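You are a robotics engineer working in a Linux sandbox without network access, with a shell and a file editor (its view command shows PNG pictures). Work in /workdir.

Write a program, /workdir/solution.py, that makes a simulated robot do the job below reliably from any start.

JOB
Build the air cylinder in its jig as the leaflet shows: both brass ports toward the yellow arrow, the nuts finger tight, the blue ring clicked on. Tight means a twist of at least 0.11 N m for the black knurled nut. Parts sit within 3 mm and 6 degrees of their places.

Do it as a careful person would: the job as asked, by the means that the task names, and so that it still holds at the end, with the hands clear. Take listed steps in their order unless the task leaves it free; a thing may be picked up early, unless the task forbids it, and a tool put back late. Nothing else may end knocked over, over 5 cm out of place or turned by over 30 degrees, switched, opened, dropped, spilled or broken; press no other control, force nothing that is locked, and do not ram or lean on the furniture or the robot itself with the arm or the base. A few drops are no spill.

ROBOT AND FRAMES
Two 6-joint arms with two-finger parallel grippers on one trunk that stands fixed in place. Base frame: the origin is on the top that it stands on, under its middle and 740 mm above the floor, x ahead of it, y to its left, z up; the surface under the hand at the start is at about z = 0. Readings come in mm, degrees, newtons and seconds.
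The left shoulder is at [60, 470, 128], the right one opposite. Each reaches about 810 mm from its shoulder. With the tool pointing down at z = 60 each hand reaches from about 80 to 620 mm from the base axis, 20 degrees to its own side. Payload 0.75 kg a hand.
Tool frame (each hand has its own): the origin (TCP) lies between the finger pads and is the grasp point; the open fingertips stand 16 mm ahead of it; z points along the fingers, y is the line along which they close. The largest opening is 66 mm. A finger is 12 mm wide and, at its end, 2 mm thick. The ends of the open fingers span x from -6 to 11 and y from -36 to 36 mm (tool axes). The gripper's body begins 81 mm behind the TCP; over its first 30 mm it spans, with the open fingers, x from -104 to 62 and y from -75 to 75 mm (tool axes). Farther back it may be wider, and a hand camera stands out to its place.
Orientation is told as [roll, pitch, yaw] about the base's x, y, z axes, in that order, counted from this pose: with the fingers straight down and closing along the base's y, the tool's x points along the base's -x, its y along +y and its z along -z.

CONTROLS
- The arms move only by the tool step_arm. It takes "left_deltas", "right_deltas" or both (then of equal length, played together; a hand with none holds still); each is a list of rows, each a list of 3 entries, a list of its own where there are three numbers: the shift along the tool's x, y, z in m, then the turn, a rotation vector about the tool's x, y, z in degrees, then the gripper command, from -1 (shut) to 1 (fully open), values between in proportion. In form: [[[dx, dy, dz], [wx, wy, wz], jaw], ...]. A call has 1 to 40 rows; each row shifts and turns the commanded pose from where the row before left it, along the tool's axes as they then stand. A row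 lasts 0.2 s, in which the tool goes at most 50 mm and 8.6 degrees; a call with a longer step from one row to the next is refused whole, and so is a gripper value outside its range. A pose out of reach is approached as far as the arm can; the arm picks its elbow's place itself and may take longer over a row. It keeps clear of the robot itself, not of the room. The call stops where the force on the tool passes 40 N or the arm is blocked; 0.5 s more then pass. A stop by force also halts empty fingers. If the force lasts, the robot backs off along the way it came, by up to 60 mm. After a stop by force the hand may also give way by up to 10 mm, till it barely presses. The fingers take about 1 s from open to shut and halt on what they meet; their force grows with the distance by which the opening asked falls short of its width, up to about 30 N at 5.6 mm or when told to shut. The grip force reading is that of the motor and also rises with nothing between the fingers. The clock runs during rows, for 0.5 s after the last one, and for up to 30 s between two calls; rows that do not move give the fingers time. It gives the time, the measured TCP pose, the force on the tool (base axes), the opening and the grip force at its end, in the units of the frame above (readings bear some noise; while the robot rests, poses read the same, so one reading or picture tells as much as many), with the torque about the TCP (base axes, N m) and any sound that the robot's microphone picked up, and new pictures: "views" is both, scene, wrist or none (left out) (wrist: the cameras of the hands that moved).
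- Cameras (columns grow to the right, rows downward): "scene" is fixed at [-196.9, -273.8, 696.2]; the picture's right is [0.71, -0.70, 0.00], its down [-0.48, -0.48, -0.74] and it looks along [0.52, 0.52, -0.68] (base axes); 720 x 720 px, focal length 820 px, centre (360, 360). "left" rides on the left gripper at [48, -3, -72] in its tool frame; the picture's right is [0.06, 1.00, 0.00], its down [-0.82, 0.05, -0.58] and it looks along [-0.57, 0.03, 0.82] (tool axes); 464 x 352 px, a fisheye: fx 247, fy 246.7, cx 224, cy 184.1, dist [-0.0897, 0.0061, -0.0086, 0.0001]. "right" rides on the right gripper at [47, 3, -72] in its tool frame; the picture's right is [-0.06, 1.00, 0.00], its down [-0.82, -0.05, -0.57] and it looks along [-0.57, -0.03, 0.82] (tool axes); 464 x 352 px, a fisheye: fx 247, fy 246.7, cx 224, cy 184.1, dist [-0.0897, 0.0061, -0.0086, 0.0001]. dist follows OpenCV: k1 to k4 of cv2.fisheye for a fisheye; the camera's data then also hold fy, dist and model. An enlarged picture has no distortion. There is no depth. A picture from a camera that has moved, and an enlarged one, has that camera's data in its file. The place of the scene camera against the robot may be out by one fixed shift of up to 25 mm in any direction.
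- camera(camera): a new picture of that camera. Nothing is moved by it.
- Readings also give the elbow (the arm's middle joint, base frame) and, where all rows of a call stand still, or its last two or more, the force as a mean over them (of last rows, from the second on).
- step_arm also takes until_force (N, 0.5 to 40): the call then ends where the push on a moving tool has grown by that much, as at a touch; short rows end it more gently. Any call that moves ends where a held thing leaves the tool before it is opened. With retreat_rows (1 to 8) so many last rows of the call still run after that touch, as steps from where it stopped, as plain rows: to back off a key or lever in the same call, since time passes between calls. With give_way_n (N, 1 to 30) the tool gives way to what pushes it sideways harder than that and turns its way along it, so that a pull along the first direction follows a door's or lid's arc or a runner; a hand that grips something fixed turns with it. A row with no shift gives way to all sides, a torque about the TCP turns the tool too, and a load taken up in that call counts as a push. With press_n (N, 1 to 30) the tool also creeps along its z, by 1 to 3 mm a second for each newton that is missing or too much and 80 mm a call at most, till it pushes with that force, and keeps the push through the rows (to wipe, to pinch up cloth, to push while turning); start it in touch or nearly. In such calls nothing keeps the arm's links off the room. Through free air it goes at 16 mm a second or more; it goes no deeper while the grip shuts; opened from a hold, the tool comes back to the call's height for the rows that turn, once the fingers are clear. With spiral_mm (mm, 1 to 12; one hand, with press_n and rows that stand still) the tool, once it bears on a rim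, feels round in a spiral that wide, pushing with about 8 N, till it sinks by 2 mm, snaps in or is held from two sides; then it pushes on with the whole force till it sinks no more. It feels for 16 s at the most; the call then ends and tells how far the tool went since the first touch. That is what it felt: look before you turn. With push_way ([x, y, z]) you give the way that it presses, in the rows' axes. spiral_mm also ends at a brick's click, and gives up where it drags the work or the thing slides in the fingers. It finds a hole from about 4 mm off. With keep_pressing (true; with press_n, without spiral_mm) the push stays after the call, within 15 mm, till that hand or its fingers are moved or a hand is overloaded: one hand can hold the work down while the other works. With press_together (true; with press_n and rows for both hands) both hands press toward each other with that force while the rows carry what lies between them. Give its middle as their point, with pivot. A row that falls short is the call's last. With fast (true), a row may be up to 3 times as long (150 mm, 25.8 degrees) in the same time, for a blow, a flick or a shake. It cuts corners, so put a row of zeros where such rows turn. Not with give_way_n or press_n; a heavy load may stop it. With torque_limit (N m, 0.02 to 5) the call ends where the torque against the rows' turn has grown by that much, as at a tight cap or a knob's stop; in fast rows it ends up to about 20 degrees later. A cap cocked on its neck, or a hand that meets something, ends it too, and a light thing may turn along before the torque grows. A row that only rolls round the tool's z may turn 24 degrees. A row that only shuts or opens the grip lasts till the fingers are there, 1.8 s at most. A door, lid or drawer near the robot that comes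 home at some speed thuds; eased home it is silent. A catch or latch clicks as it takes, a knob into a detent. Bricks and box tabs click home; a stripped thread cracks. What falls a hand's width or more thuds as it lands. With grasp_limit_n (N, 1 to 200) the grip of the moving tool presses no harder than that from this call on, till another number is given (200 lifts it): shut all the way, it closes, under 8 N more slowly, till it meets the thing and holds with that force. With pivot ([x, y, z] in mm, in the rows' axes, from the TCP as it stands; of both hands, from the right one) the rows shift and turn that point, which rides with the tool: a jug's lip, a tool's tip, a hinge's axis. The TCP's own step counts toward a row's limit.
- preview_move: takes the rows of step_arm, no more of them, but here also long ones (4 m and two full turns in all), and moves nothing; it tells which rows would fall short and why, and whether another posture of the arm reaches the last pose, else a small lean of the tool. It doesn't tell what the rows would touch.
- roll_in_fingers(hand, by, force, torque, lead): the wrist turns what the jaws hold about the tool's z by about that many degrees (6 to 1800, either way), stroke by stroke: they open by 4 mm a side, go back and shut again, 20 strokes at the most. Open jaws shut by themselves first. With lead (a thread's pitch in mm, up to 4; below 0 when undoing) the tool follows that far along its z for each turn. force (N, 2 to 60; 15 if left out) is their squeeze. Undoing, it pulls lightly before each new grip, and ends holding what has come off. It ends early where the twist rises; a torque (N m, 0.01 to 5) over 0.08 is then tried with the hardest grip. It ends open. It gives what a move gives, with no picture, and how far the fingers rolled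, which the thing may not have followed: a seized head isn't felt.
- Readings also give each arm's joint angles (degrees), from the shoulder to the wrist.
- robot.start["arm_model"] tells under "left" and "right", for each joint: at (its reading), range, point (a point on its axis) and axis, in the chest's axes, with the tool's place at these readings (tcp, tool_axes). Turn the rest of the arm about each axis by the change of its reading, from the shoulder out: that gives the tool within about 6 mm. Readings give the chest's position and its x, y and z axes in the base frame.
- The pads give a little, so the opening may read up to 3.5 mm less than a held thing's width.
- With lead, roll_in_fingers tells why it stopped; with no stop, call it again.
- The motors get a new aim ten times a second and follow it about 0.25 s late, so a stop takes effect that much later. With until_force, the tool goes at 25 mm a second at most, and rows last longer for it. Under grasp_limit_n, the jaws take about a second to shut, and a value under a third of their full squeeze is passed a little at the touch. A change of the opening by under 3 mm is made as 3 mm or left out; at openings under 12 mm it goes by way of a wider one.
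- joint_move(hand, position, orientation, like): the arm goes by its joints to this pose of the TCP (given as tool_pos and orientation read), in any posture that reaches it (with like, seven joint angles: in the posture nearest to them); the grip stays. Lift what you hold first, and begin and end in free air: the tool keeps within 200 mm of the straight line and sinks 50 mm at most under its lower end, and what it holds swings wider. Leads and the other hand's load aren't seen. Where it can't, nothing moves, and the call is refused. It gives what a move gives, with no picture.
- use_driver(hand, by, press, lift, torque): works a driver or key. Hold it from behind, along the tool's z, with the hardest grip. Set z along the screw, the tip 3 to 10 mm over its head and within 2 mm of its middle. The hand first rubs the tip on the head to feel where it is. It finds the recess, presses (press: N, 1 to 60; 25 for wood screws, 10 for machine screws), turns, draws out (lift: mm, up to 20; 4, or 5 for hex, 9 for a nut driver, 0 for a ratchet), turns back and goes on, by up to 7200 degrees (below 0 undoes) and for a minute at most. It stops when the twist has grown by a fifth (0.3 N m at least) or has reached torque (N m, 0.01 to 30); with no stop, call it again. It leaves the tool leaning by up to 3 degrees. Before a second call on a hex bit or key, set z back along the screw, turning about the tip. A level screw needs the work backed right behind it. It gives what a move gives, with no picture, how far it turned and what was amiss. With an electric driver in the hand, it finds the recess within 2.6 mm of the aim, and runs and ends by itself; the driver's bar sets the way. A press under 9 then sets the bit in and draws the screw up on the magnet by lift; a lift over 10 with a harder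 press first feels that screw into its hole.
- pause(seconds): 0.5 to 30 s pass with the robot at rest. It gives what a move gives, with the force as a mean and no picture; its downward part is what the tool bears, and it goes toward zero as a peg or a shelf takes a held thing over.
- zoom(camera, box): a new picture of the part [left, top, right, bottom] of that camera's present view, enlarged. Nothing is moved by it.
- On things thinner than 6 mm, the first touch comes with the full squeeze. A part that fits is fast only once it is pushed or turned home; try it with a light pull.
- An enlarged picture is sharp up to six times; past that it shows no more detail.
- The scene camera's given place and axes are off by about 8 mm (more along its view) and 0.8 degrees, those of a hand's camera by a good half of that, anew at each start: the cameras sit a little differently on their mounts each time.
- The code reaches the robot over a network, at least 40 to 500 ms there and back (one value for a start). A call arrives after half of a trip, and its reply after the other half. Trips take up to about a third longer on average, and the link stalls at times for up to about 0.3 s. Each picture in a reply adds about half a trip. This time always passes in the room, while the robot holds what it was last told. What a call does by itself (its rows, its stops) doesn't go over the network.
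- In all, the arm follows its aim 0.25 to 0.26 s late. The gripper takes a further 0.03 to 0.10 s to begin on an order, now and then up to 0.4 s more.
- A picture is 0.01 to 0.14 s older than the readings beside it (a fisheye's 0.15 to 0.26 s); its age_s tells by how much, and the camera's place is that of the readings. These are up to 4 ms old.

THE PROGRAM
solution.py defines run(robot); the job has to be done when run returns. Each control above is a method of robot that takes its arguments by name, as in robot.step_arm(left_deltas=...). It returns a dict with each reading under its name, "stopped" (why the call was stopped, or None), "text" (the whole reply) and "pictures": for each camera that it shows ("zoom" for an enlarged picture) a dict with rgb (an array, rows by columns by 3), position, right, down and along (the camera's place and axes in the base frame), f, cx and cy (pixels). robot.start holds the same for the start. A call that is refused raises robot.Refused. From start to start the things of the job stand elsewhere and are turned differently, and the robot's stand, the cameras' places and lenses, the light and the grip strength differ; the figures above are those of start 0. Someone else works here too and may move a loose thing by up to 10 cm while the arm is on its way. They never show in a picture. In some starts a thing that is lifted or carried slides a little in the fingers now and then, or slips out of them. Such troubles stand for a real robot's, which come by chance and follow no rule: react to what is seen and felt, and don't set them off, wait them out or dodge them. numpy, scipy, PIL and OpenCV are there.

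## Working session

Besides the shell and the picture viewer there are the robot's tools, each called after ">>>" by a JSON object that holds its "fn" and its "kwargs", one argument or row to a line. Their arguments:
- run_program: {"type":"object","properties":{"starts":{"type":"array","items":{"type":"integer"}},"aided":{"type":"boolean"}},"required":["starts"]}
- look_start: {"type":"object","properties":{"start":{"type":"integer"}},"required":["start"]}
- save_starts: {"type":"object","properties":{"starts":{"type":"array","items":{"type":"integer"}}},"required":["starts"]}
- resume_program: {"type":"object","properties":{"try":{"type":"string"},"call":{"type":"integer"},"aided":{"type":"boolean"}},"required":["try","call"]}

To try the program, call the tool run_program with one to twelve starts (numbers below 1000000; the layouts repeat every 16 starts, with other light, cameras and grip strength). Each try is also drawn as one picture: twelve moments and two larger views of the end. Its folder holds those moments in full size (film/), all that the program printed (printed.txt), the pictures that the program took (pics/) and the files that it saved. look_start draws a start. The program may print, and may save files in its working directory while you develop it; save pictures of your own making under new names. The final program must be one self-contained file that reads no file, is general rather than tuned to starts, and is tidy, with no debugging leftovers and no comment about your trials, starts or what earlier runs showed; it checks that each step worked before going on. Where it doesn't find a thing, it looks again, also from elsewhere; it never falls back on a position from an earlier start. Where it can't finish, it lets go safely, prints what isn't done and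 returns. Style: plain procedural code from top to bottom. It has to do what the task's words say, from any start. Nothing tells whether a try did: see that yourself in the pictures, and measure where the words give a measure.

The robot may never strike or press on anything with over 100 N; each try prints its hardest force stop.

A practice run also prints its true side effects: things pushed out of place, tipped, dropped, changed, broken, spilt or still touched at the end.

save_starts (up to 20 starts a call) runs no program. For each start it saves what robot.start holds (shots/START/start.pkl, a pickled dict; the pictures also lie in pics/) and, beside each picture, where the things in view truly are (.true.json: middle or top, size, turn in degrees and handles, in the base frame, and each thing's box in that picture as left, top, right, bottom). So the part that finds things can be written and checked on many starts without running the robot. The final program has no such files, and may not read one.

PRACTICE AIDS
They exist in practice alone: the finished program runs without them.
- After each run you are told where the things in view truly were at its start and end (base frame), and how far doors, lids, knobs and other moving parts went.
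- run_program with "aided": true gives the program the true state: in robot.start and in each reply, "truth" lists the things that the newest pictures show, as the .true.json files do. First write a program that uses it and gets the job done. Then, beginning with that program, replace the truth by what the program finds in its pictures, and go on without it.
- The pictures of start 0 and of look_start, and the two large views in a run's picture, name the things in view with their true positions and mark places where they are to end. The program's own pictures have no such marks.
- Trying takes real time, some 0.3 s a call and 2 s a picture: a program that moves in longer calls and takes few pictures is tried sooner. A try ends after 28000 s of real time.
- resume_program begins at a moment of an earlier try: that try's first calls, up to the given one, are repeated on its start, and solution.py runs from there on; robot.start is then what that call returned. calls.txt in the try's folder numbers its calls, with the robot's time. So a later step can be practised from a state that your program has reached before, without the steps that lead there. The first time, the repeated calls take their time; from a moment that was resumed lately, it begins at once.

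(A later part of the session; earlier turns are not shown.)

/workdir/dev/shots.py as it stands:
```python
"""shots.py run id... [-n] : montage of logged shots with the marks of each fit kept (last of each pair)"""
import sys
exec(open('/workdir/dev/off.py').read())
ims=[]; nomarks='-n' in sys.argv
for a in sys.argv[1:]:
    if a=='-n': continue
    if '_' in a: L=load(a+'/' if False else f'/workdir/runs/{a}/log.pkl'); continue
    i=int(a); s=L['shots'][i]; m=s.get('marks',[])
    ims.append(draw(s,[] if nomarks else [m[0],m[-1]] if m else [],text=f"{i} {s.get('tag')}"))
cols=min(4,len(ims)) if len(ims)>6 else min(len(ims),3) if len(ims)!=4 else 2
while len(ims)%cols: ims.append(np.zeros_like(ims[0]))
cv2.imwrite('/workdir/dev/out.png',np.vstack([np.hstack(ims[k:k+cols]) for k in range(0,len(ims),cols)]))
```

```bash
cd /workdir && cat src/j_build.py src/k_finish.py src/l_run.py
```

```text
# ---------------------------------------------------------------- putting the parts on

# Heights over the end cap's foot: where each part's foot ends, where it first comes to rest, and
# the narrow places that it passes on its way there, from the top down.
CAP_TOP = CAP_THICK + BARREL_LONG + CAP_THICK
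SEAT = {"end cap": 0, "barrel": CAP_THICK, "piston": CAP_THICK + SPIGOT, "front cap": CAP_THICK + BARREL_LONG - SPIGOT,
        "nut": CAP_TOP, "ring": CAP_TOP + 3}
REST = dict(SEAT, nut=ROD_TOP - 2, ring=SEAT["ring"] + 1)
PISTON_TOP = SEAT["piston"] + PISTON_LONG
NARROWS = {"end cap": (8,), "barrel": (ROD_TOP, CAP_THICK + SPIGOT), "piston": (ROD_TOP, CAP_THICK + BARREL_LONG),
           "front cap": (PISTON_TOP, ROD_TOP - SPIGOT), "nut": (ROD_TOP,), "ring": (PISTON_TOP, PISTON_TOP - 20)}
STROKE = 71.4 * DEG     # as far as the fingers can roll beside the piston rod


def fitted(kind=None):
    return [part for part in WORLD["parts"] if part["state"] == "fitted" and kind in (None, part["kind"])]


def work_shape(but=None):
    """What has been built so far as one shape in the end cap's frame; at first, the jig."""
    pieces = [(SHAPES[part["kind"]], raised(part["seat"], part["proud"])) for part in fitted() if part is not but]
    pieces = pieces or [(SHAPES["jig"], at(z=-PLATE_TOP))]

    def uprights(name):
        return [(*carry(pose, [*item[:2], 0])[:2], *item[2:-2], *(item[-2:] + pose[2, 3]))
                for solid, pose in pieces for item in solid[name]]

    return shape([moved(pose, solid["edges"]) for solid, pose in pieces], uprights("tubes"),
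                 [planes @ inv(pose) for solid, pose in pieces for planes in solid["blocks"]], uprights("rounds"))


def sight_work(picture, work, height, part, place):
    """The work's pose as this picture shows it past the part at place, measured best at the given height."""
    solid = work_shape(part)
    others = [(SHAPES[loose["kind"]], loose["pose"]) for loose in WORLD["parts"] if loose["state"] == "loose"]
    others.append((SHAPES[part["kind"]], place))
    results = [fit(solid, guess, [picture], doubts(2.5, 2, .3, 1), others, 2.5, at(z=height))
               for guess in (work, seek(solid, work, picture, 6, 4, others=others))]
    pose, share, _ = results[int(results[1][1] > results[0][1] + .05)]
    change = offset(pose @ at(z=height), work @ at(z=height))  #dev
    dev_print("   work", picture["id"], round(results[0][1], 2), round(results[1][1], 2), change[:3].round(2), (change[3:] / DEG).round(1))  #dev
    if share < .35:
        raise Trouble("the work cannot be made out")
    return pose


def work_picture(robot, hand, kind, place, work, height):
    """A picture of a part at place and of the work up to a height."""
    reach, top = (70, 60) if kind == "end cap" else (42, TALL[kind])
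    return photograph(robot, hand, np.vstack([around(place, WIDE[kind] + 4, 0, top),
                                              around(work, reach, max(height - 50, 0), height)]))


def over(seat, height):
    return raised(seat, height - seat[2, 3])


def sight_held(robot, hand, part, work, height):
    """The work's pose as seen now, and how far the held part's foot is from a height over its seat."""
    picture = work_picture(robot, hand, part["kind"], tool_pose(hand) @ part["in hand"], work, height)
    sight_in_hand(picture, part, [(work_shape(), work)])
    held = picture["tool"] @ part["in hand"]
    work = sight_work(picture, work, height, part, held)
    miss = offset(held, work @ over(part["seat"], height))
    dev_print("  held", part["kind"], height, miss[:3].round(2), (miss[3:] / DEG).round(1), "Fz", ARM[hand]["push"])  #dev
    return work, miss


def placed(part, work, height):
    """The tool's pose at which a held part's foot is at a height right over its seat."""
    return work @ over(part["seat"], height) @ inv(part["in hand"])


def hover(robot, hand, part, work, height, level):
    """Brings a held part's foot to a height over its seat, to within level mm; gives the work's pose."""
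    glide(robot, hand, placed(part, work, height + 2.5), 6)
    for _ in range(3):
        work, miss = sight_held(robot, hand, part, work, height)
        if norm(miss[:2]) < level and -2.5 < miss[2] < 5 and norm(miss[3:]) < 1.5 * DEG:
            break
        if norm(miss[:2]) > 5 or abs(miss[2]) > 7 or norm(miss[3:]) > 2 * DEG:
            glide(robot, hand, placed(part, work, height + 1), 4)
        settle(robot, hand, placed(part, work, height + .5), .8 * level, 1.8, part["in hand"][:3, 3])
        if norm(miss[:2]) < 3 and norm(miss[3:]) < 3 * DEG:
            break
    return work


def sink(robot, hand, part, work):
    """Feels a held part through its last narrow place and down till it rests; gives the work's pose."""
    kind = part["kind"]
    height, rest = NARROWS[kind][-1], REST[kind] + 1.5
    for force in (6, 6, 8, 10, 12):
        work = hover(robot, hand, part, work, height + 4, .8)
        foot = part["in hand"][:3, 3]
        through = work[2, 3] + max(height - 2.5, rest + 1.5)
        reached = press(robot, hand, placed(part, work, max(height - 4, rest)), 1, foot)
        if reached > through:
            reached = press(robot, hand, placed(part, work, height - 1), force, foot)
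        if reached <= through:
            press(robot, hand, placed(part, work, rest), force, foot)
        work, miss = sight_held(robot, hand, part, work, REST[kind])
        if miss[2] < (3.5 if kind in ("piston", "ring") else 2.5):
            return work
        relax(robot, hand)
        height = REST[kind] + miss[2]
    raise Trouble(f"the {kind} is caught on its way down")


def touch_rod(robot, hand, nut, work):
    """Rests a held nut's face on its rod's tip, beside the hole.

    The touch tells how far off the nut is along the camera's view, which a picture tells badly.
    Gives the work's pose and the height at which the nut's foot has stopped.
    """
    aside, foot = at(y=4.5), nut["in hand"][:3, 3]
    settle(robot, hand, placed(nut, work, ROD_TOP + 4) @ aside, 1.2, 2, foot)
    press(robot, hand, placed(nut, work, ROD_TOP + .5) @ aside, 5, foot)
    work, miss = sight_held(robot, hand, nut, work, ROD_TOP)
    tool = tool_pose(hand)
    held = tool @ nut["in hand"]
    view = held[:3, 3] - (tool @ camera_seat(hand))[:3, 3]
    nut["in hand"] = inv(tool) @ at(*(-np.clip(miss[2], -3, 3) * view / view[2])) @ held
    return work, carry(tool, nut["in hand"][:3, 3])[2]


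def roll(robot, hand, nut, *angles):
    """Rolls a held nut about its own axis, and keeps the push on it."""
    start, axis = ARM[hand]["command"], at(*nut["in hand"][:3, 3])
    command(robot, hand, [start @ axis @ turn(2, angle) @ inv(axis) for angle in angles])


def start_nut(robot, hand, nut, work):
    """Sets a held nut down till the rod's tip is in its hole, and starts its thread; gives the work's pose.

    A nut that has missed is turned back before it is lifted, in case the thread has caught.
    """
    for _ in range(4):
        work = hover(robot, hand, nut, work, ROD_TOP + 4, 3)
        work, beside = touch_rod(robot, hand, nut, work)
        foot = nut["in hand"][:3, 3]
        glide(robot, hand, raised(tool_pose(hand), 5), 2)
        for _ in range(2):
            settle(robot, hand, placed(nut, work, ROD_TOP + 4), .6, 1.5, foot)
            drop = beside - press(robot, hand, placed(nut, work, ROD_TOP + .5), 5, foot)
            dev_print("  nut drop", round(drop, 2))  #dev
            if 1.3 < drop < 4:
                roll(robot, hand, nut, -STROKE / 2, STROKE / 2)
                return work
            roll(robot, hand, nut, -STROKE / 2)
            glide(robot, hand, raised(tool_pose(hand), 8), 2)
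            glide(robot, hand, placed(nut, work, ROD_TOP + 6), 2)
    raise Trouble("a nut does not find its rod")


def insert(robot, hand, part):
    """Carries a held part over the work and down till it rests; gives the work's pose."""
    kind, work = part["kind"], WORLD["work"]
    DEV["tag"] = "insert " + kind  #dev
    travel(robot, hand, placed(part, work, NARROWS[kind][0] + 16), 25)
    work = sight_held(robot, hand, part, work, NARROWS[kind][0] + 16)[0]
    for height in NARROWS[kind][:-1]:
        work = hover(robot, hand, part, work, height + 4, 1.6)
    return (start_nut if kind == "nut" else sink)(robot, hand, part, work)


def sight_fitted(robot, hand, part, work):
    """Measures how proud of its seat a part stands; gives the work's pose and whether the part shows there."""
    kind, solid = part["kind"], SHAPES[part["kind"]]
    place = raised(part["seat"], part["proud"])
    picture = work_picture(robot, hand, kind, work @ place, work, SEAT[kind])
    work = sight_work(picture, work, SEAT[kind], part, work @ place)
    others, centred = [(work_shape(part), work)], kind in ("nut", "ring")
    shifts = grid([0], [0], np.arange(-1, 8, .5))
    pose = likeliest(solid, [work @ part["seat"]], shifts, picture, .5, others)
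    doubt = doubts(.45, 3, .5, 0) if centred else doubts(1, 3, 1.5, 2 * kind.endswith("cap"))
    pose, share, _ = fit(solid, pose, [picture], doubt, others, 1.5)
    miss, most = offset(inv(work) @ pose, part["seat"]), REST[kind] - SEAT[kind]
    dev_print("  fitted", kind, picture["id"], round(share, 2), miss[:3].round(2), (miss[3:] / DEG).round(1), dev_truth(kind, pose), dev_truth("front cap", pose) if centred else "")  #dev
    there = share > (.55 if centred else .35) and norm(miss[:2]) < 3.5 and miss[2] < most + 6 and tilt_of(pose) < 6 * DEG
    if there:
        part["proud"] = np.clip(miss[2], 0, most)
    return work, there


def on_seat(robot, part):
    """Whether a part shows on its seat, from one side or another."""
    hand, middle = part["hand"], carry(WORLD["work"] @ part["seat"], [0, 0, TALL[part["kind"]] / 2])
    for roll_by in (0, 80, -80):
        pose = vantage(hand, middle, PISTON_TOP + 65 - middle[2], roll_by)
        if pose is not None:
            travel(robot, hand, pose)
            if sight_fitted(robot, hand, part, WORLD["work"])[1]:
                return True
    return False


def check_nut(robot, nut, work):
    """Looks, and in doubt feels, whether a nut is between the open fingers; gives the work's pose."""
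    hand = nut["hand"]
    work, there = sight_fitted(robot, hand, nut, work)
    if not there:
        opening = ARM[hand]["opening"]
        set_jaws(robot, hand, 12)
        there = 13.3 < ARM[hand]["gap"] < 17
        dev_print("  felt", ARM[hand]["gap"])  #dev
        set_jaws(robot, hand, opening)
    if not there:
        nut["state"] = "lost"
        raise Trouble("a nut is not on its rod")
    return work


def seats(kind):
    """The poses on the work that a part may take; the fingers must pass the rods and nuts there."""
    if kind == "nut":
        free = [rod for rod in RODS if all(norm(nut["seat"][:2, 3] - rod) > 5 for nut in fitted("nut"))]
        return [at(x, y, SEAT[kind], np.arctan2(y, x) + yaw) for x, y in free for yaw in (0, np.pi)]
    return turns(kind, at(z=SEAT[kind]))[::6 if kind == "ring" else 1]


def task(kind):
    """What plan needs to know of a part's way to the work: goals, rise, leans and swing.

    A wide part must not lean so that it hides the work from the camera.
    """
    goals, height = [WORLD["work"] @ seat for seat in seats(kind)], PLATE_TOP + NARROWS[kind][0] + 20
    if kind == "nut":
        return goals, height, (0,), .6 * STROKE
    return goals, height, [lean for lean in LEANS if lean <= 0 or kind in ("end cap", "piston")], 0


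def relay(robot, part):
    """Moves a part to a spot from which it can go straight to the work."""
    hand, hold, part["pose"], spot = plan_relay(part, *task(part["kind"]))
    dev_print("relay", part["kind"], hand, "lean", round(180 - tilt_of(hold) / DEG), spot[:2, 3])  #dev
    pick_up(robot, hand, part, hold)
    set_down(robot, hand, part, spot)


def put_on(robot, part):
    """Fetches a part, by way of a handier spot if need be, and leaves it on the work."""
    kind = part["kind"]
    way = plan(part, part["pose"], *task(kind))
    if way is None:
        relay(robot, part)
        way = plan(part, part["pose"], *task(kind))
    if way is None:
        raise Trouble(f"no hand can bring the {kind} to its place")
    hand, hold, part["pose"], goal = way
    dev_print("plan", kind, hand, "lean", round(180 - tilt_of(hold) / DEG), "yaw", round(yaw_of(goal @ hold @ DOWN) / DEG))  #dev
    part.update(hand=hand, seat=inv(WORLD["work"]) @ goal, proud=REST[kind] - SEAT[kind])
    pick_up(robot, hand, part, hold)
    work = insert(robot, hand, part)
    part.update(state="fitted", pose=WORLD["work"] @ raised(part["seat"], part["proud"]))
    let_go(robot, hand)
    DEV["tag"] = "check " + kind  #dev
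    if kind == "nut":
        return check_nut(robot, part, work)
    rise(robot, hand)
    if not sight_fitted(robot, hand, part, work)[1] and not on_seat(robot, part):
        part["state"] = "lost"
        raise Trouble(f"the {kind} is not in its place")
    return work
# ---------------------------------------------------------------- turning the nuts, clicking the ring

TIGHT, SEATED = .11, .045       # N m: the twist that is asked for, and one that only a seated nut gives
AROUND_NUT, ON_NUT = 23, 13     # openings: clear of a nut, and holding it lightly
NUT_PAD = at(3.8, 0, 9)         # the middle of the pads, where a hard grip does not squeeze a nut out
TIPS = at(4.6, 0, 16)           # the middle between the fingertips


def come_over(robot, part, opening):
    """Brings the open fingers over a fitted part; gives the work's pose."""
    hand = part["hand"]
    make_way(robot, hand)
    set_jaws(robot, hand, opening)
    tool = over(part["seat"], PISTON_TOP + 8) @ DOWN @ inv(TIPS)
    travel(robot, hand, WORLD["work"] @ tool)
    work = sight_fitted(robot, hand, part, WORLD["work"])[0]
    settle(robot, hand, work @ tool, 1.8, 3)
    return work


def straddle(robot, nut, work, back, pad):
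    """Sets the open fingers round a nut, turned back by an angle."""
    tool = work @ raised(nut["seat"], nut["proud"] + 11) @ turn(2, back) @ DOWN @ inv(pad)
    glide(robot, nut["hand"], tool, 5)
    settle(robot, nut["hand"], tool, 1, 1.5)


def spin(robot, nut, work, strokes):
    """Spins a nut down its thread with a light grip; gives the work's pose."""
    hand = nut["hand"]
    straddle(robot, nut, work, STROKE / 2, PAD)
    start = ARM[hand]["command"]
    end = start @ turn(2, STROKE)
    command(robot, hand, [start, end, end, start] * strokes, [ON_NUT, ON_NUT, AROUND_NUT, AROUND_NUT] * strokes)
    nut["proud"] = max(nut["proud"] - .15 * strokes, 0)
    return check_nut(robot, nut, work)


def run_down(robot, nut, work):
    """Spins a nut to just short of its seat, so that it does not tip the cap before the others are on."""
    DEV["tag"] = "run down"  #dev
    for batch in range(7):
        work = spin(robot, nut, work, 9)
        if batch >= 3 and nut["proud"] < 3.2:
            break
    nut["pose"] = WORLD["work"] @ raised(nut["seat"], nut["proud"])
    rise(robot, nut["hand"])


def hard_stroke(robot, nut, work, opening):
    """Rolls the fingers on in small steps; gives the twists that the wrist reads."""
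    hand, twists = nut["hand"], []
    straddle(robot, nut, work, 24 * DEG, NUT_PAD)
    set_jaws(robot, hand, opening)
    if not opening and not 12 < ARM[hand]["gap"] < 18:
        raise Trouble("the fingers did not close on a nut")
    for _ in range(6):
        command(robot, hand, [ARM[hand]["command"] @ NUT_PAD @ turn(2, 8 * DEG) @ inv(NUT_PAD)])
        twists.append(ARM[hand]["torque"])
    dev_print("   stroke", opening, twists, "gap", ARM[hand]["gap"], "grip", DEV["reply"][hand + "_grasp_force"])  #dev
    set_jaws(robot, hand, AROUND_NUT)
    return twists


def tighten(robot, nut):
    """Turns a nut with the hardest grip till three strokes have met the twist that is asked for."""
    DEV["tag"] = "tighten"  #dev
    work = come_over(robot, nut, AROUND_NUT + 3)
    friction = np.mean(hard_stroke(robot, nut, work, AROUND_NUT)[1:])
    twist, met = 0, 0
    for _ in range(12):
        if twist < SEATED:
            work = spin(robot, nut, work, 4)
        twist = np.mean(sorted(hard_stroke(robot, nut, work, 0))[-3:]) - friction
        work = check_nut(robot, nut, work)
        met += twist >= TIGHT
        dev_print("  twist", round(twist, 3))  #dev
        if met == 3:
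            break
    nut["done"] = met > 0
    rise(robot, nut["hand"])


def click_on(robot, ring):
    """Presses the ring with the fingertips till it has snapped down, or till even a firm push sinks it no more."""
    DEV["tag"] = "click"  #dev
    hold = at(z=TALL["ring"]) @ DOWN @ inv(TIPS)
    points, goals = np.vstack([finger_points(32), BODY]), [WORLD["work"] @ seat for seat in seats("ring")]
    ways = [(best_of(hand, hold, goals, PLATE_TOP + PISTON_TOP + 5, 0, points, standing(ring)), hand) for hand in HANDS]
    if not any(way for way, _ in ways):
        raise Trouble("no hand can press the ring")
    (_, goal), hand = max((way for way in ways if way[0]), key=lambda way: way[0][0])
    ring.update(hand=hand, seat=inv(WORLD["work"]) @ goal)
    touch = ring["seat"] @ hold
    work = come_over(robot, ring, 32)
    for force in (19, 22, 25):
        glide(robot, hand, raised(work @ touch, 5), 5)
        work = sight_fitted(robot, hand, ring, work)[0]
        settle(robot, hand, raised(work @ touch, 4), .8, 1.5)
        set_jaws(robot, hand, 19)
        before, _, after = (press(robot, hand, work @ touch, push, TIPS[:3, 3]) for push in (5, force, 5))
        proud = after - (work @ touch @ TIPS)[2, 3]
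        dev_print("  ring", round(before - after, 2), round(proud, 2))  #dev
        glide(robot, hand, raised(work @ touch, 4), 4)
        set_jaws(robot, hand, 32)
        work = sight_fitted(robot, hand, ring, work)[0]
        if not -6 < proud < 3:
            raise Trouble("the fingers did not bear on the ring")
        if .5 < before - after < 2:
            break
    ring["done"] = True
    rise(robot, hand)
# ---------------------------------------------------------------- the job

def clear_jig(robot, part):
    """Takes a small part away from the jig's edge, where the cylinder would stand in the hand's way."""
    if part["state"] == "lost":
        search(robot, part)
    if distance(carry(inv(WORLD["jig"]), [part["pose"][:3, 3]]), SHAPES["jig"]) < WIDE[part["kind"]] + 8:
        relay(robot, part)


def fit_part(robot, part):
    """Puts a part on the work, wherever it is now; a nut is also spun down."""
    if part["state"] == "lost" and "seat" in part and apart(part["pose"], WORLD["work"]) < 45 and on_seat(robot, part):
        part.update(state="fitted", pose=WORLD["work"] @ raised(part["seat"], part["proud"]))
    if part["state"] == "lost":
        search(robot, part)
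    if part["state"] == "loose":
        if not part["port"]:
            seek_port(robot, part)
        work = put_on(robot, part)
    elif part["kind"] == "nut":
        work = come_over(robot, part, GRASPS["nut"][3])
    if part["kind"] == "nut":
        run_down(robot, part, work)
    part["done"] = part["kind"] not in ("nut", "ring")


def fasten(robot, part):
    """Tightens a nut or clicks the ring on."""
    if part["state"] != "fitted":
        fit_part(robot, part)
    if part["kind"] == "nut":
        tighten(robot, part)
    else:
        click_on(robot, part)


def persist(robot, step, *part):
    """Does a step, and begins it anew after each mishap."""
    for attempt in range(8):
        WORLD["retries"] = attempt
        try:
            if attempt:
                recover(robot)
            step(robot, *part)
            dev_snap(step.__name__ + "".join(str(k) for k, p in enumerate(WORLD["parts"]) for q in part if p is q))  #dev
            return
        except Trouble as trouble:
            print(f"Mishap: {trouble}.")
            dev_trouble(robot, trouble)  #dev
    raise Trouble("the same step has failed again and again")


def run(robot):
    robot = Counted(robot)  #dev
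    wake(robot)
    stack = [{"kind": kind} for kind in ("end cap", "barrel", "piston", "front cap")]
    nuts, ring = [{"kind": "nut"} for _ in RODS], {"kind": "ring"}
    WORLD["parts"] = stack + nuts + [ring]
    for part in WORLD["parts"]:
        part.update(state="lost", pose=None, done=False)
    try:
        persist(robot, survey)
        for part in nuts + [ring]:
            persist(robot, clear_jig, part)
        for part in stack + nuts:
            persist(robot, fit_part, part)
        crosswise = sorted(nuts, key=lambda nut: nut["seat"][0, 3] * nut["seat"][1, 3] > 0)
        for part in crosswise + [ring]:
            persist(robot, fasten, part)
    except Trouble as trouble:
        print(f"Giving up: {trouble}.")
    try:
        recover(robot)
        for hand in HANDS:
            park(robot, hand)
    except Trouble as trouble:
        print(f"The hands are not parked: {trouble}.")
    undone = [part["kind"] for part in WORLD["parts"] if not part["done"]]
    print("Not done: " + ", ".join(undone) + "." if undone else "The cylinder is built.")
    dev_end(robot)  #dev
```

```bash
cd /workdir && grep -n -B4 -A6 "left the fingers" runs/033_start*/log.txt | cut -c1-190 | head -120; cat src/dev_hooks.py; cat dev/x_res.py dev/x_guard.py dev/off.py
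```

```text
SHOTS, DEV = [], {}
np.set_printoptions(suppress=True, linewidth=200)
def dev_print(*a):
    line = f"[{DEV.get('t',0):.0f}] " + " ".join(str(x) for x in a)
    if DEV.get("live"): open("log.txt", "a").write(line + "\n")
    elif not DEV.get("quiet"): print(line)
def dev_marks(pictures):
    for p in pictures:
        if "marks" in p and "id" in p and p["id"] < len(SHOTS): SHOTS[p["id"]].setdefault("marks", []).append(p.pop("marks"))
def dev_call(hand, reply, options):
    if reply["stopped"] or options or "out of reach" in reply["text"] or "heard" in reply["text"]:
        extra = [l for l in reply["text"].split("\n") if not l.startswith(("left_", "right_", "chest", "time"))]
        dev_print("   call", hand, options, "F", reply[hand + "_contact_force"], "gap", reply[hand + "_finger_gap"], tool_pose(hand)[:3, 3].round(1), " | ".join(extra))
def dev_save(extra=None):
    shots = [dict(s, rgb=cv2.imencode(".png", s["rgb"])[1]) for s in SHOTS]
    pickle.dump(dict(shots=shots, arm=ARM, world=globals().get("WORLD"), dev={k: v for k, v in DEV.items() if k != "reply"}, extra=extra), open("log.pkl", "wb"))
class Counted:
    def __init__(self, robot): self.robot, self.start, self.Refused = robot, robot.start, robot.Refused
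    def __getattr__(self, name):
        f = getattr(self.robot, name)
        def call(**k):
            DEV["calls"] = DEV.get("calls", 0) + 1
            r = f(**k)
            if "truth" in r: DEV["truth"] = r["truth"]
            return r
        return call
def dev_snap(name):
    pickle.dump((ARM, WORLD, SIGHTS, DEV.get("calls")), open(f"snap_{name}.pkl", "wb")); dev_print("SNAP", name, "call", DEV.get("calls"))
def dev_resume(path):
    arm, world, sights, calls = pickle.load(open(path, "rb")); ARM.update(arm); WORLD.update(world); SIGHTS[:] = sights; DEV.update(live=True, calls=calls)
TRUE_NAME = {"end cap": "tie-rod end cap", "barrel": "cylinder barrel", "piston": "piston", "front cap": "front cap", "nut": "black knurled nut", "ring": "blue wiper ring"}
def dev_truth(kind, pose):
    ts = [t for t in DEV.get("truth", []) if t["name"] == TRUE_NAME[kind]]
    t = min(ts, key=lambda t: norm(np.array(t["centre"][:2]) - pose[:2, 3]), default=None)
    return t and (*map(int, t["centre"]), int(t.get("yaw", 0)), t.get("tilt"))
def dev_all(robot):
    if "truth" not in robot.start: return
    r = robot.camera(camera="scene")
    dev_print("   TRUTH", [(t["name"].split()[-1], *map(int, t["centre"]), int(t.get("yaw") or 0), t.get("tilt")) for t in r["truth"] if t["name"] in TRUE_NAME.values()])
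def dev_trouble(robot, trouble):
    dev_print("TROUBLE", DEV.get("tag"), "|", trouble, "| call", DEV.get("calls"))
    dev_all(robot)
def dev_end(robot):
    dev_print("END", [p["kind"] for p in WORLD["parts"] if not p["done"]], "cpu", round(time.process_time()))
    dev_all(robot)
    dev_save(dict(ids=DEV.get("ids"), sights=SIGHTS, start=robot.start))
def run(robot):
    robot = Counted(robot)
    dev_resume("/workdir/runs/023_start11/snap_fit_part3.pkl"); WORLD["wall"] = WORLD["jig"][1, 3] + 570
    for h in HANDS: ARM[h]["bias"] = np.zeros(6)
    take_readings(robot.start)
    try:
        for k in (4, 8): persist(robot, fit_part, WORLD["parts"][k])
    except Exception:
        import traceback
        dev_print("CRASH", traceback.format_exc()); print("CRASH")
    dev_end(robot)
plain_run = run
def run(robot):
    try:
        plain_run(robot)
    except Exception:
        import traceback
        dev_print("CRASH", traceback.format_exc()); print("CRASH"); dev_save(dict(ids=DEV.get("ids"), sights=SIGHTS, start=robot.start))
"""offline helpers: exec the dev source into this namespace"""
import sys; sys.path.insert(0,'/workdir/dev')
from build import source
from mont import mont
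exec(source('dev'))
def rebuild(s,i=None):
    p=dict(s); p.pop('marks',None)
    if p['rgb'].ndim<3: p['rgb']=cv2.imdecode(p['rgb'],1)
    p['log']=cv2.GaussianBlur(np.log(p['rgb'].astype(np.float32)+20),(0,0),.7)
    SHOTS.append({}); p['id']=len(SHOTS)-1
    return locate(p)
def load(run):
    import glob
    L=pickle.load(open(glob.glob(f'/workdir/runs/{run}*/log.pkl')[0] if '/' not in run else run,'rb')); ARM.update(L['arm'])
    if L['world']: WORLD.update(L['world'])
    return L
def draw(p,marks=None,z=1,text=None):
    rgb=p['rgb'] if p['rgb'].ndim==3 else cv2.imdecode(p['rgb'],1)
    im=cv2.resize(np.ascontiguousarray(rgb[...,::-1]),None,fx=z,fy=z,interpolation=cv2.INTER_CUBIC)
    for px,ok in (marks if marks is not None else SHOTS[p['id']].get('marks',[])[-1:]):
        for (u,v),o in zip(px,ok): cv2.circle(im,(int((u+.5)*z*16-8),int((v+.5)*z*16-8)),14,(255,0,255) if o else (0,0,255),-1,cv2.LINE_AA,4)
    if text: cv2.putText(im,text,(4,16),0,.55,(0,255,255),1,cv2.LINE_AA)
    return im
```

```bash
cd /workdir && python3 dev/shots.py 033_start27 57 58 59 60 61 62 -n && ls runs/033_start27 runs/033_start27/film | head -40
```

```text
runs/033_start27:
calls.txt
film
film.png
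log.pkl
log.txt
pics
printed.txt
snap_clear_jig4.pkl
snap_clear_jig5.pkl
snap_clear_jig6.pkl
snap_clear_jig7.pkl
snap_clear_jig8.pkl
snap_fit_part0.pkl
snap_survey.pkl
solution.py

runs/033_start27/film:
00_0s.png
01_30s.png
02_70s.png
03_96s.png
04_147s.png
05_184s.png
06_251s.png
07_299s.png
08_362s.png
09_432s.png
10_553s.png
11_612s.png
```

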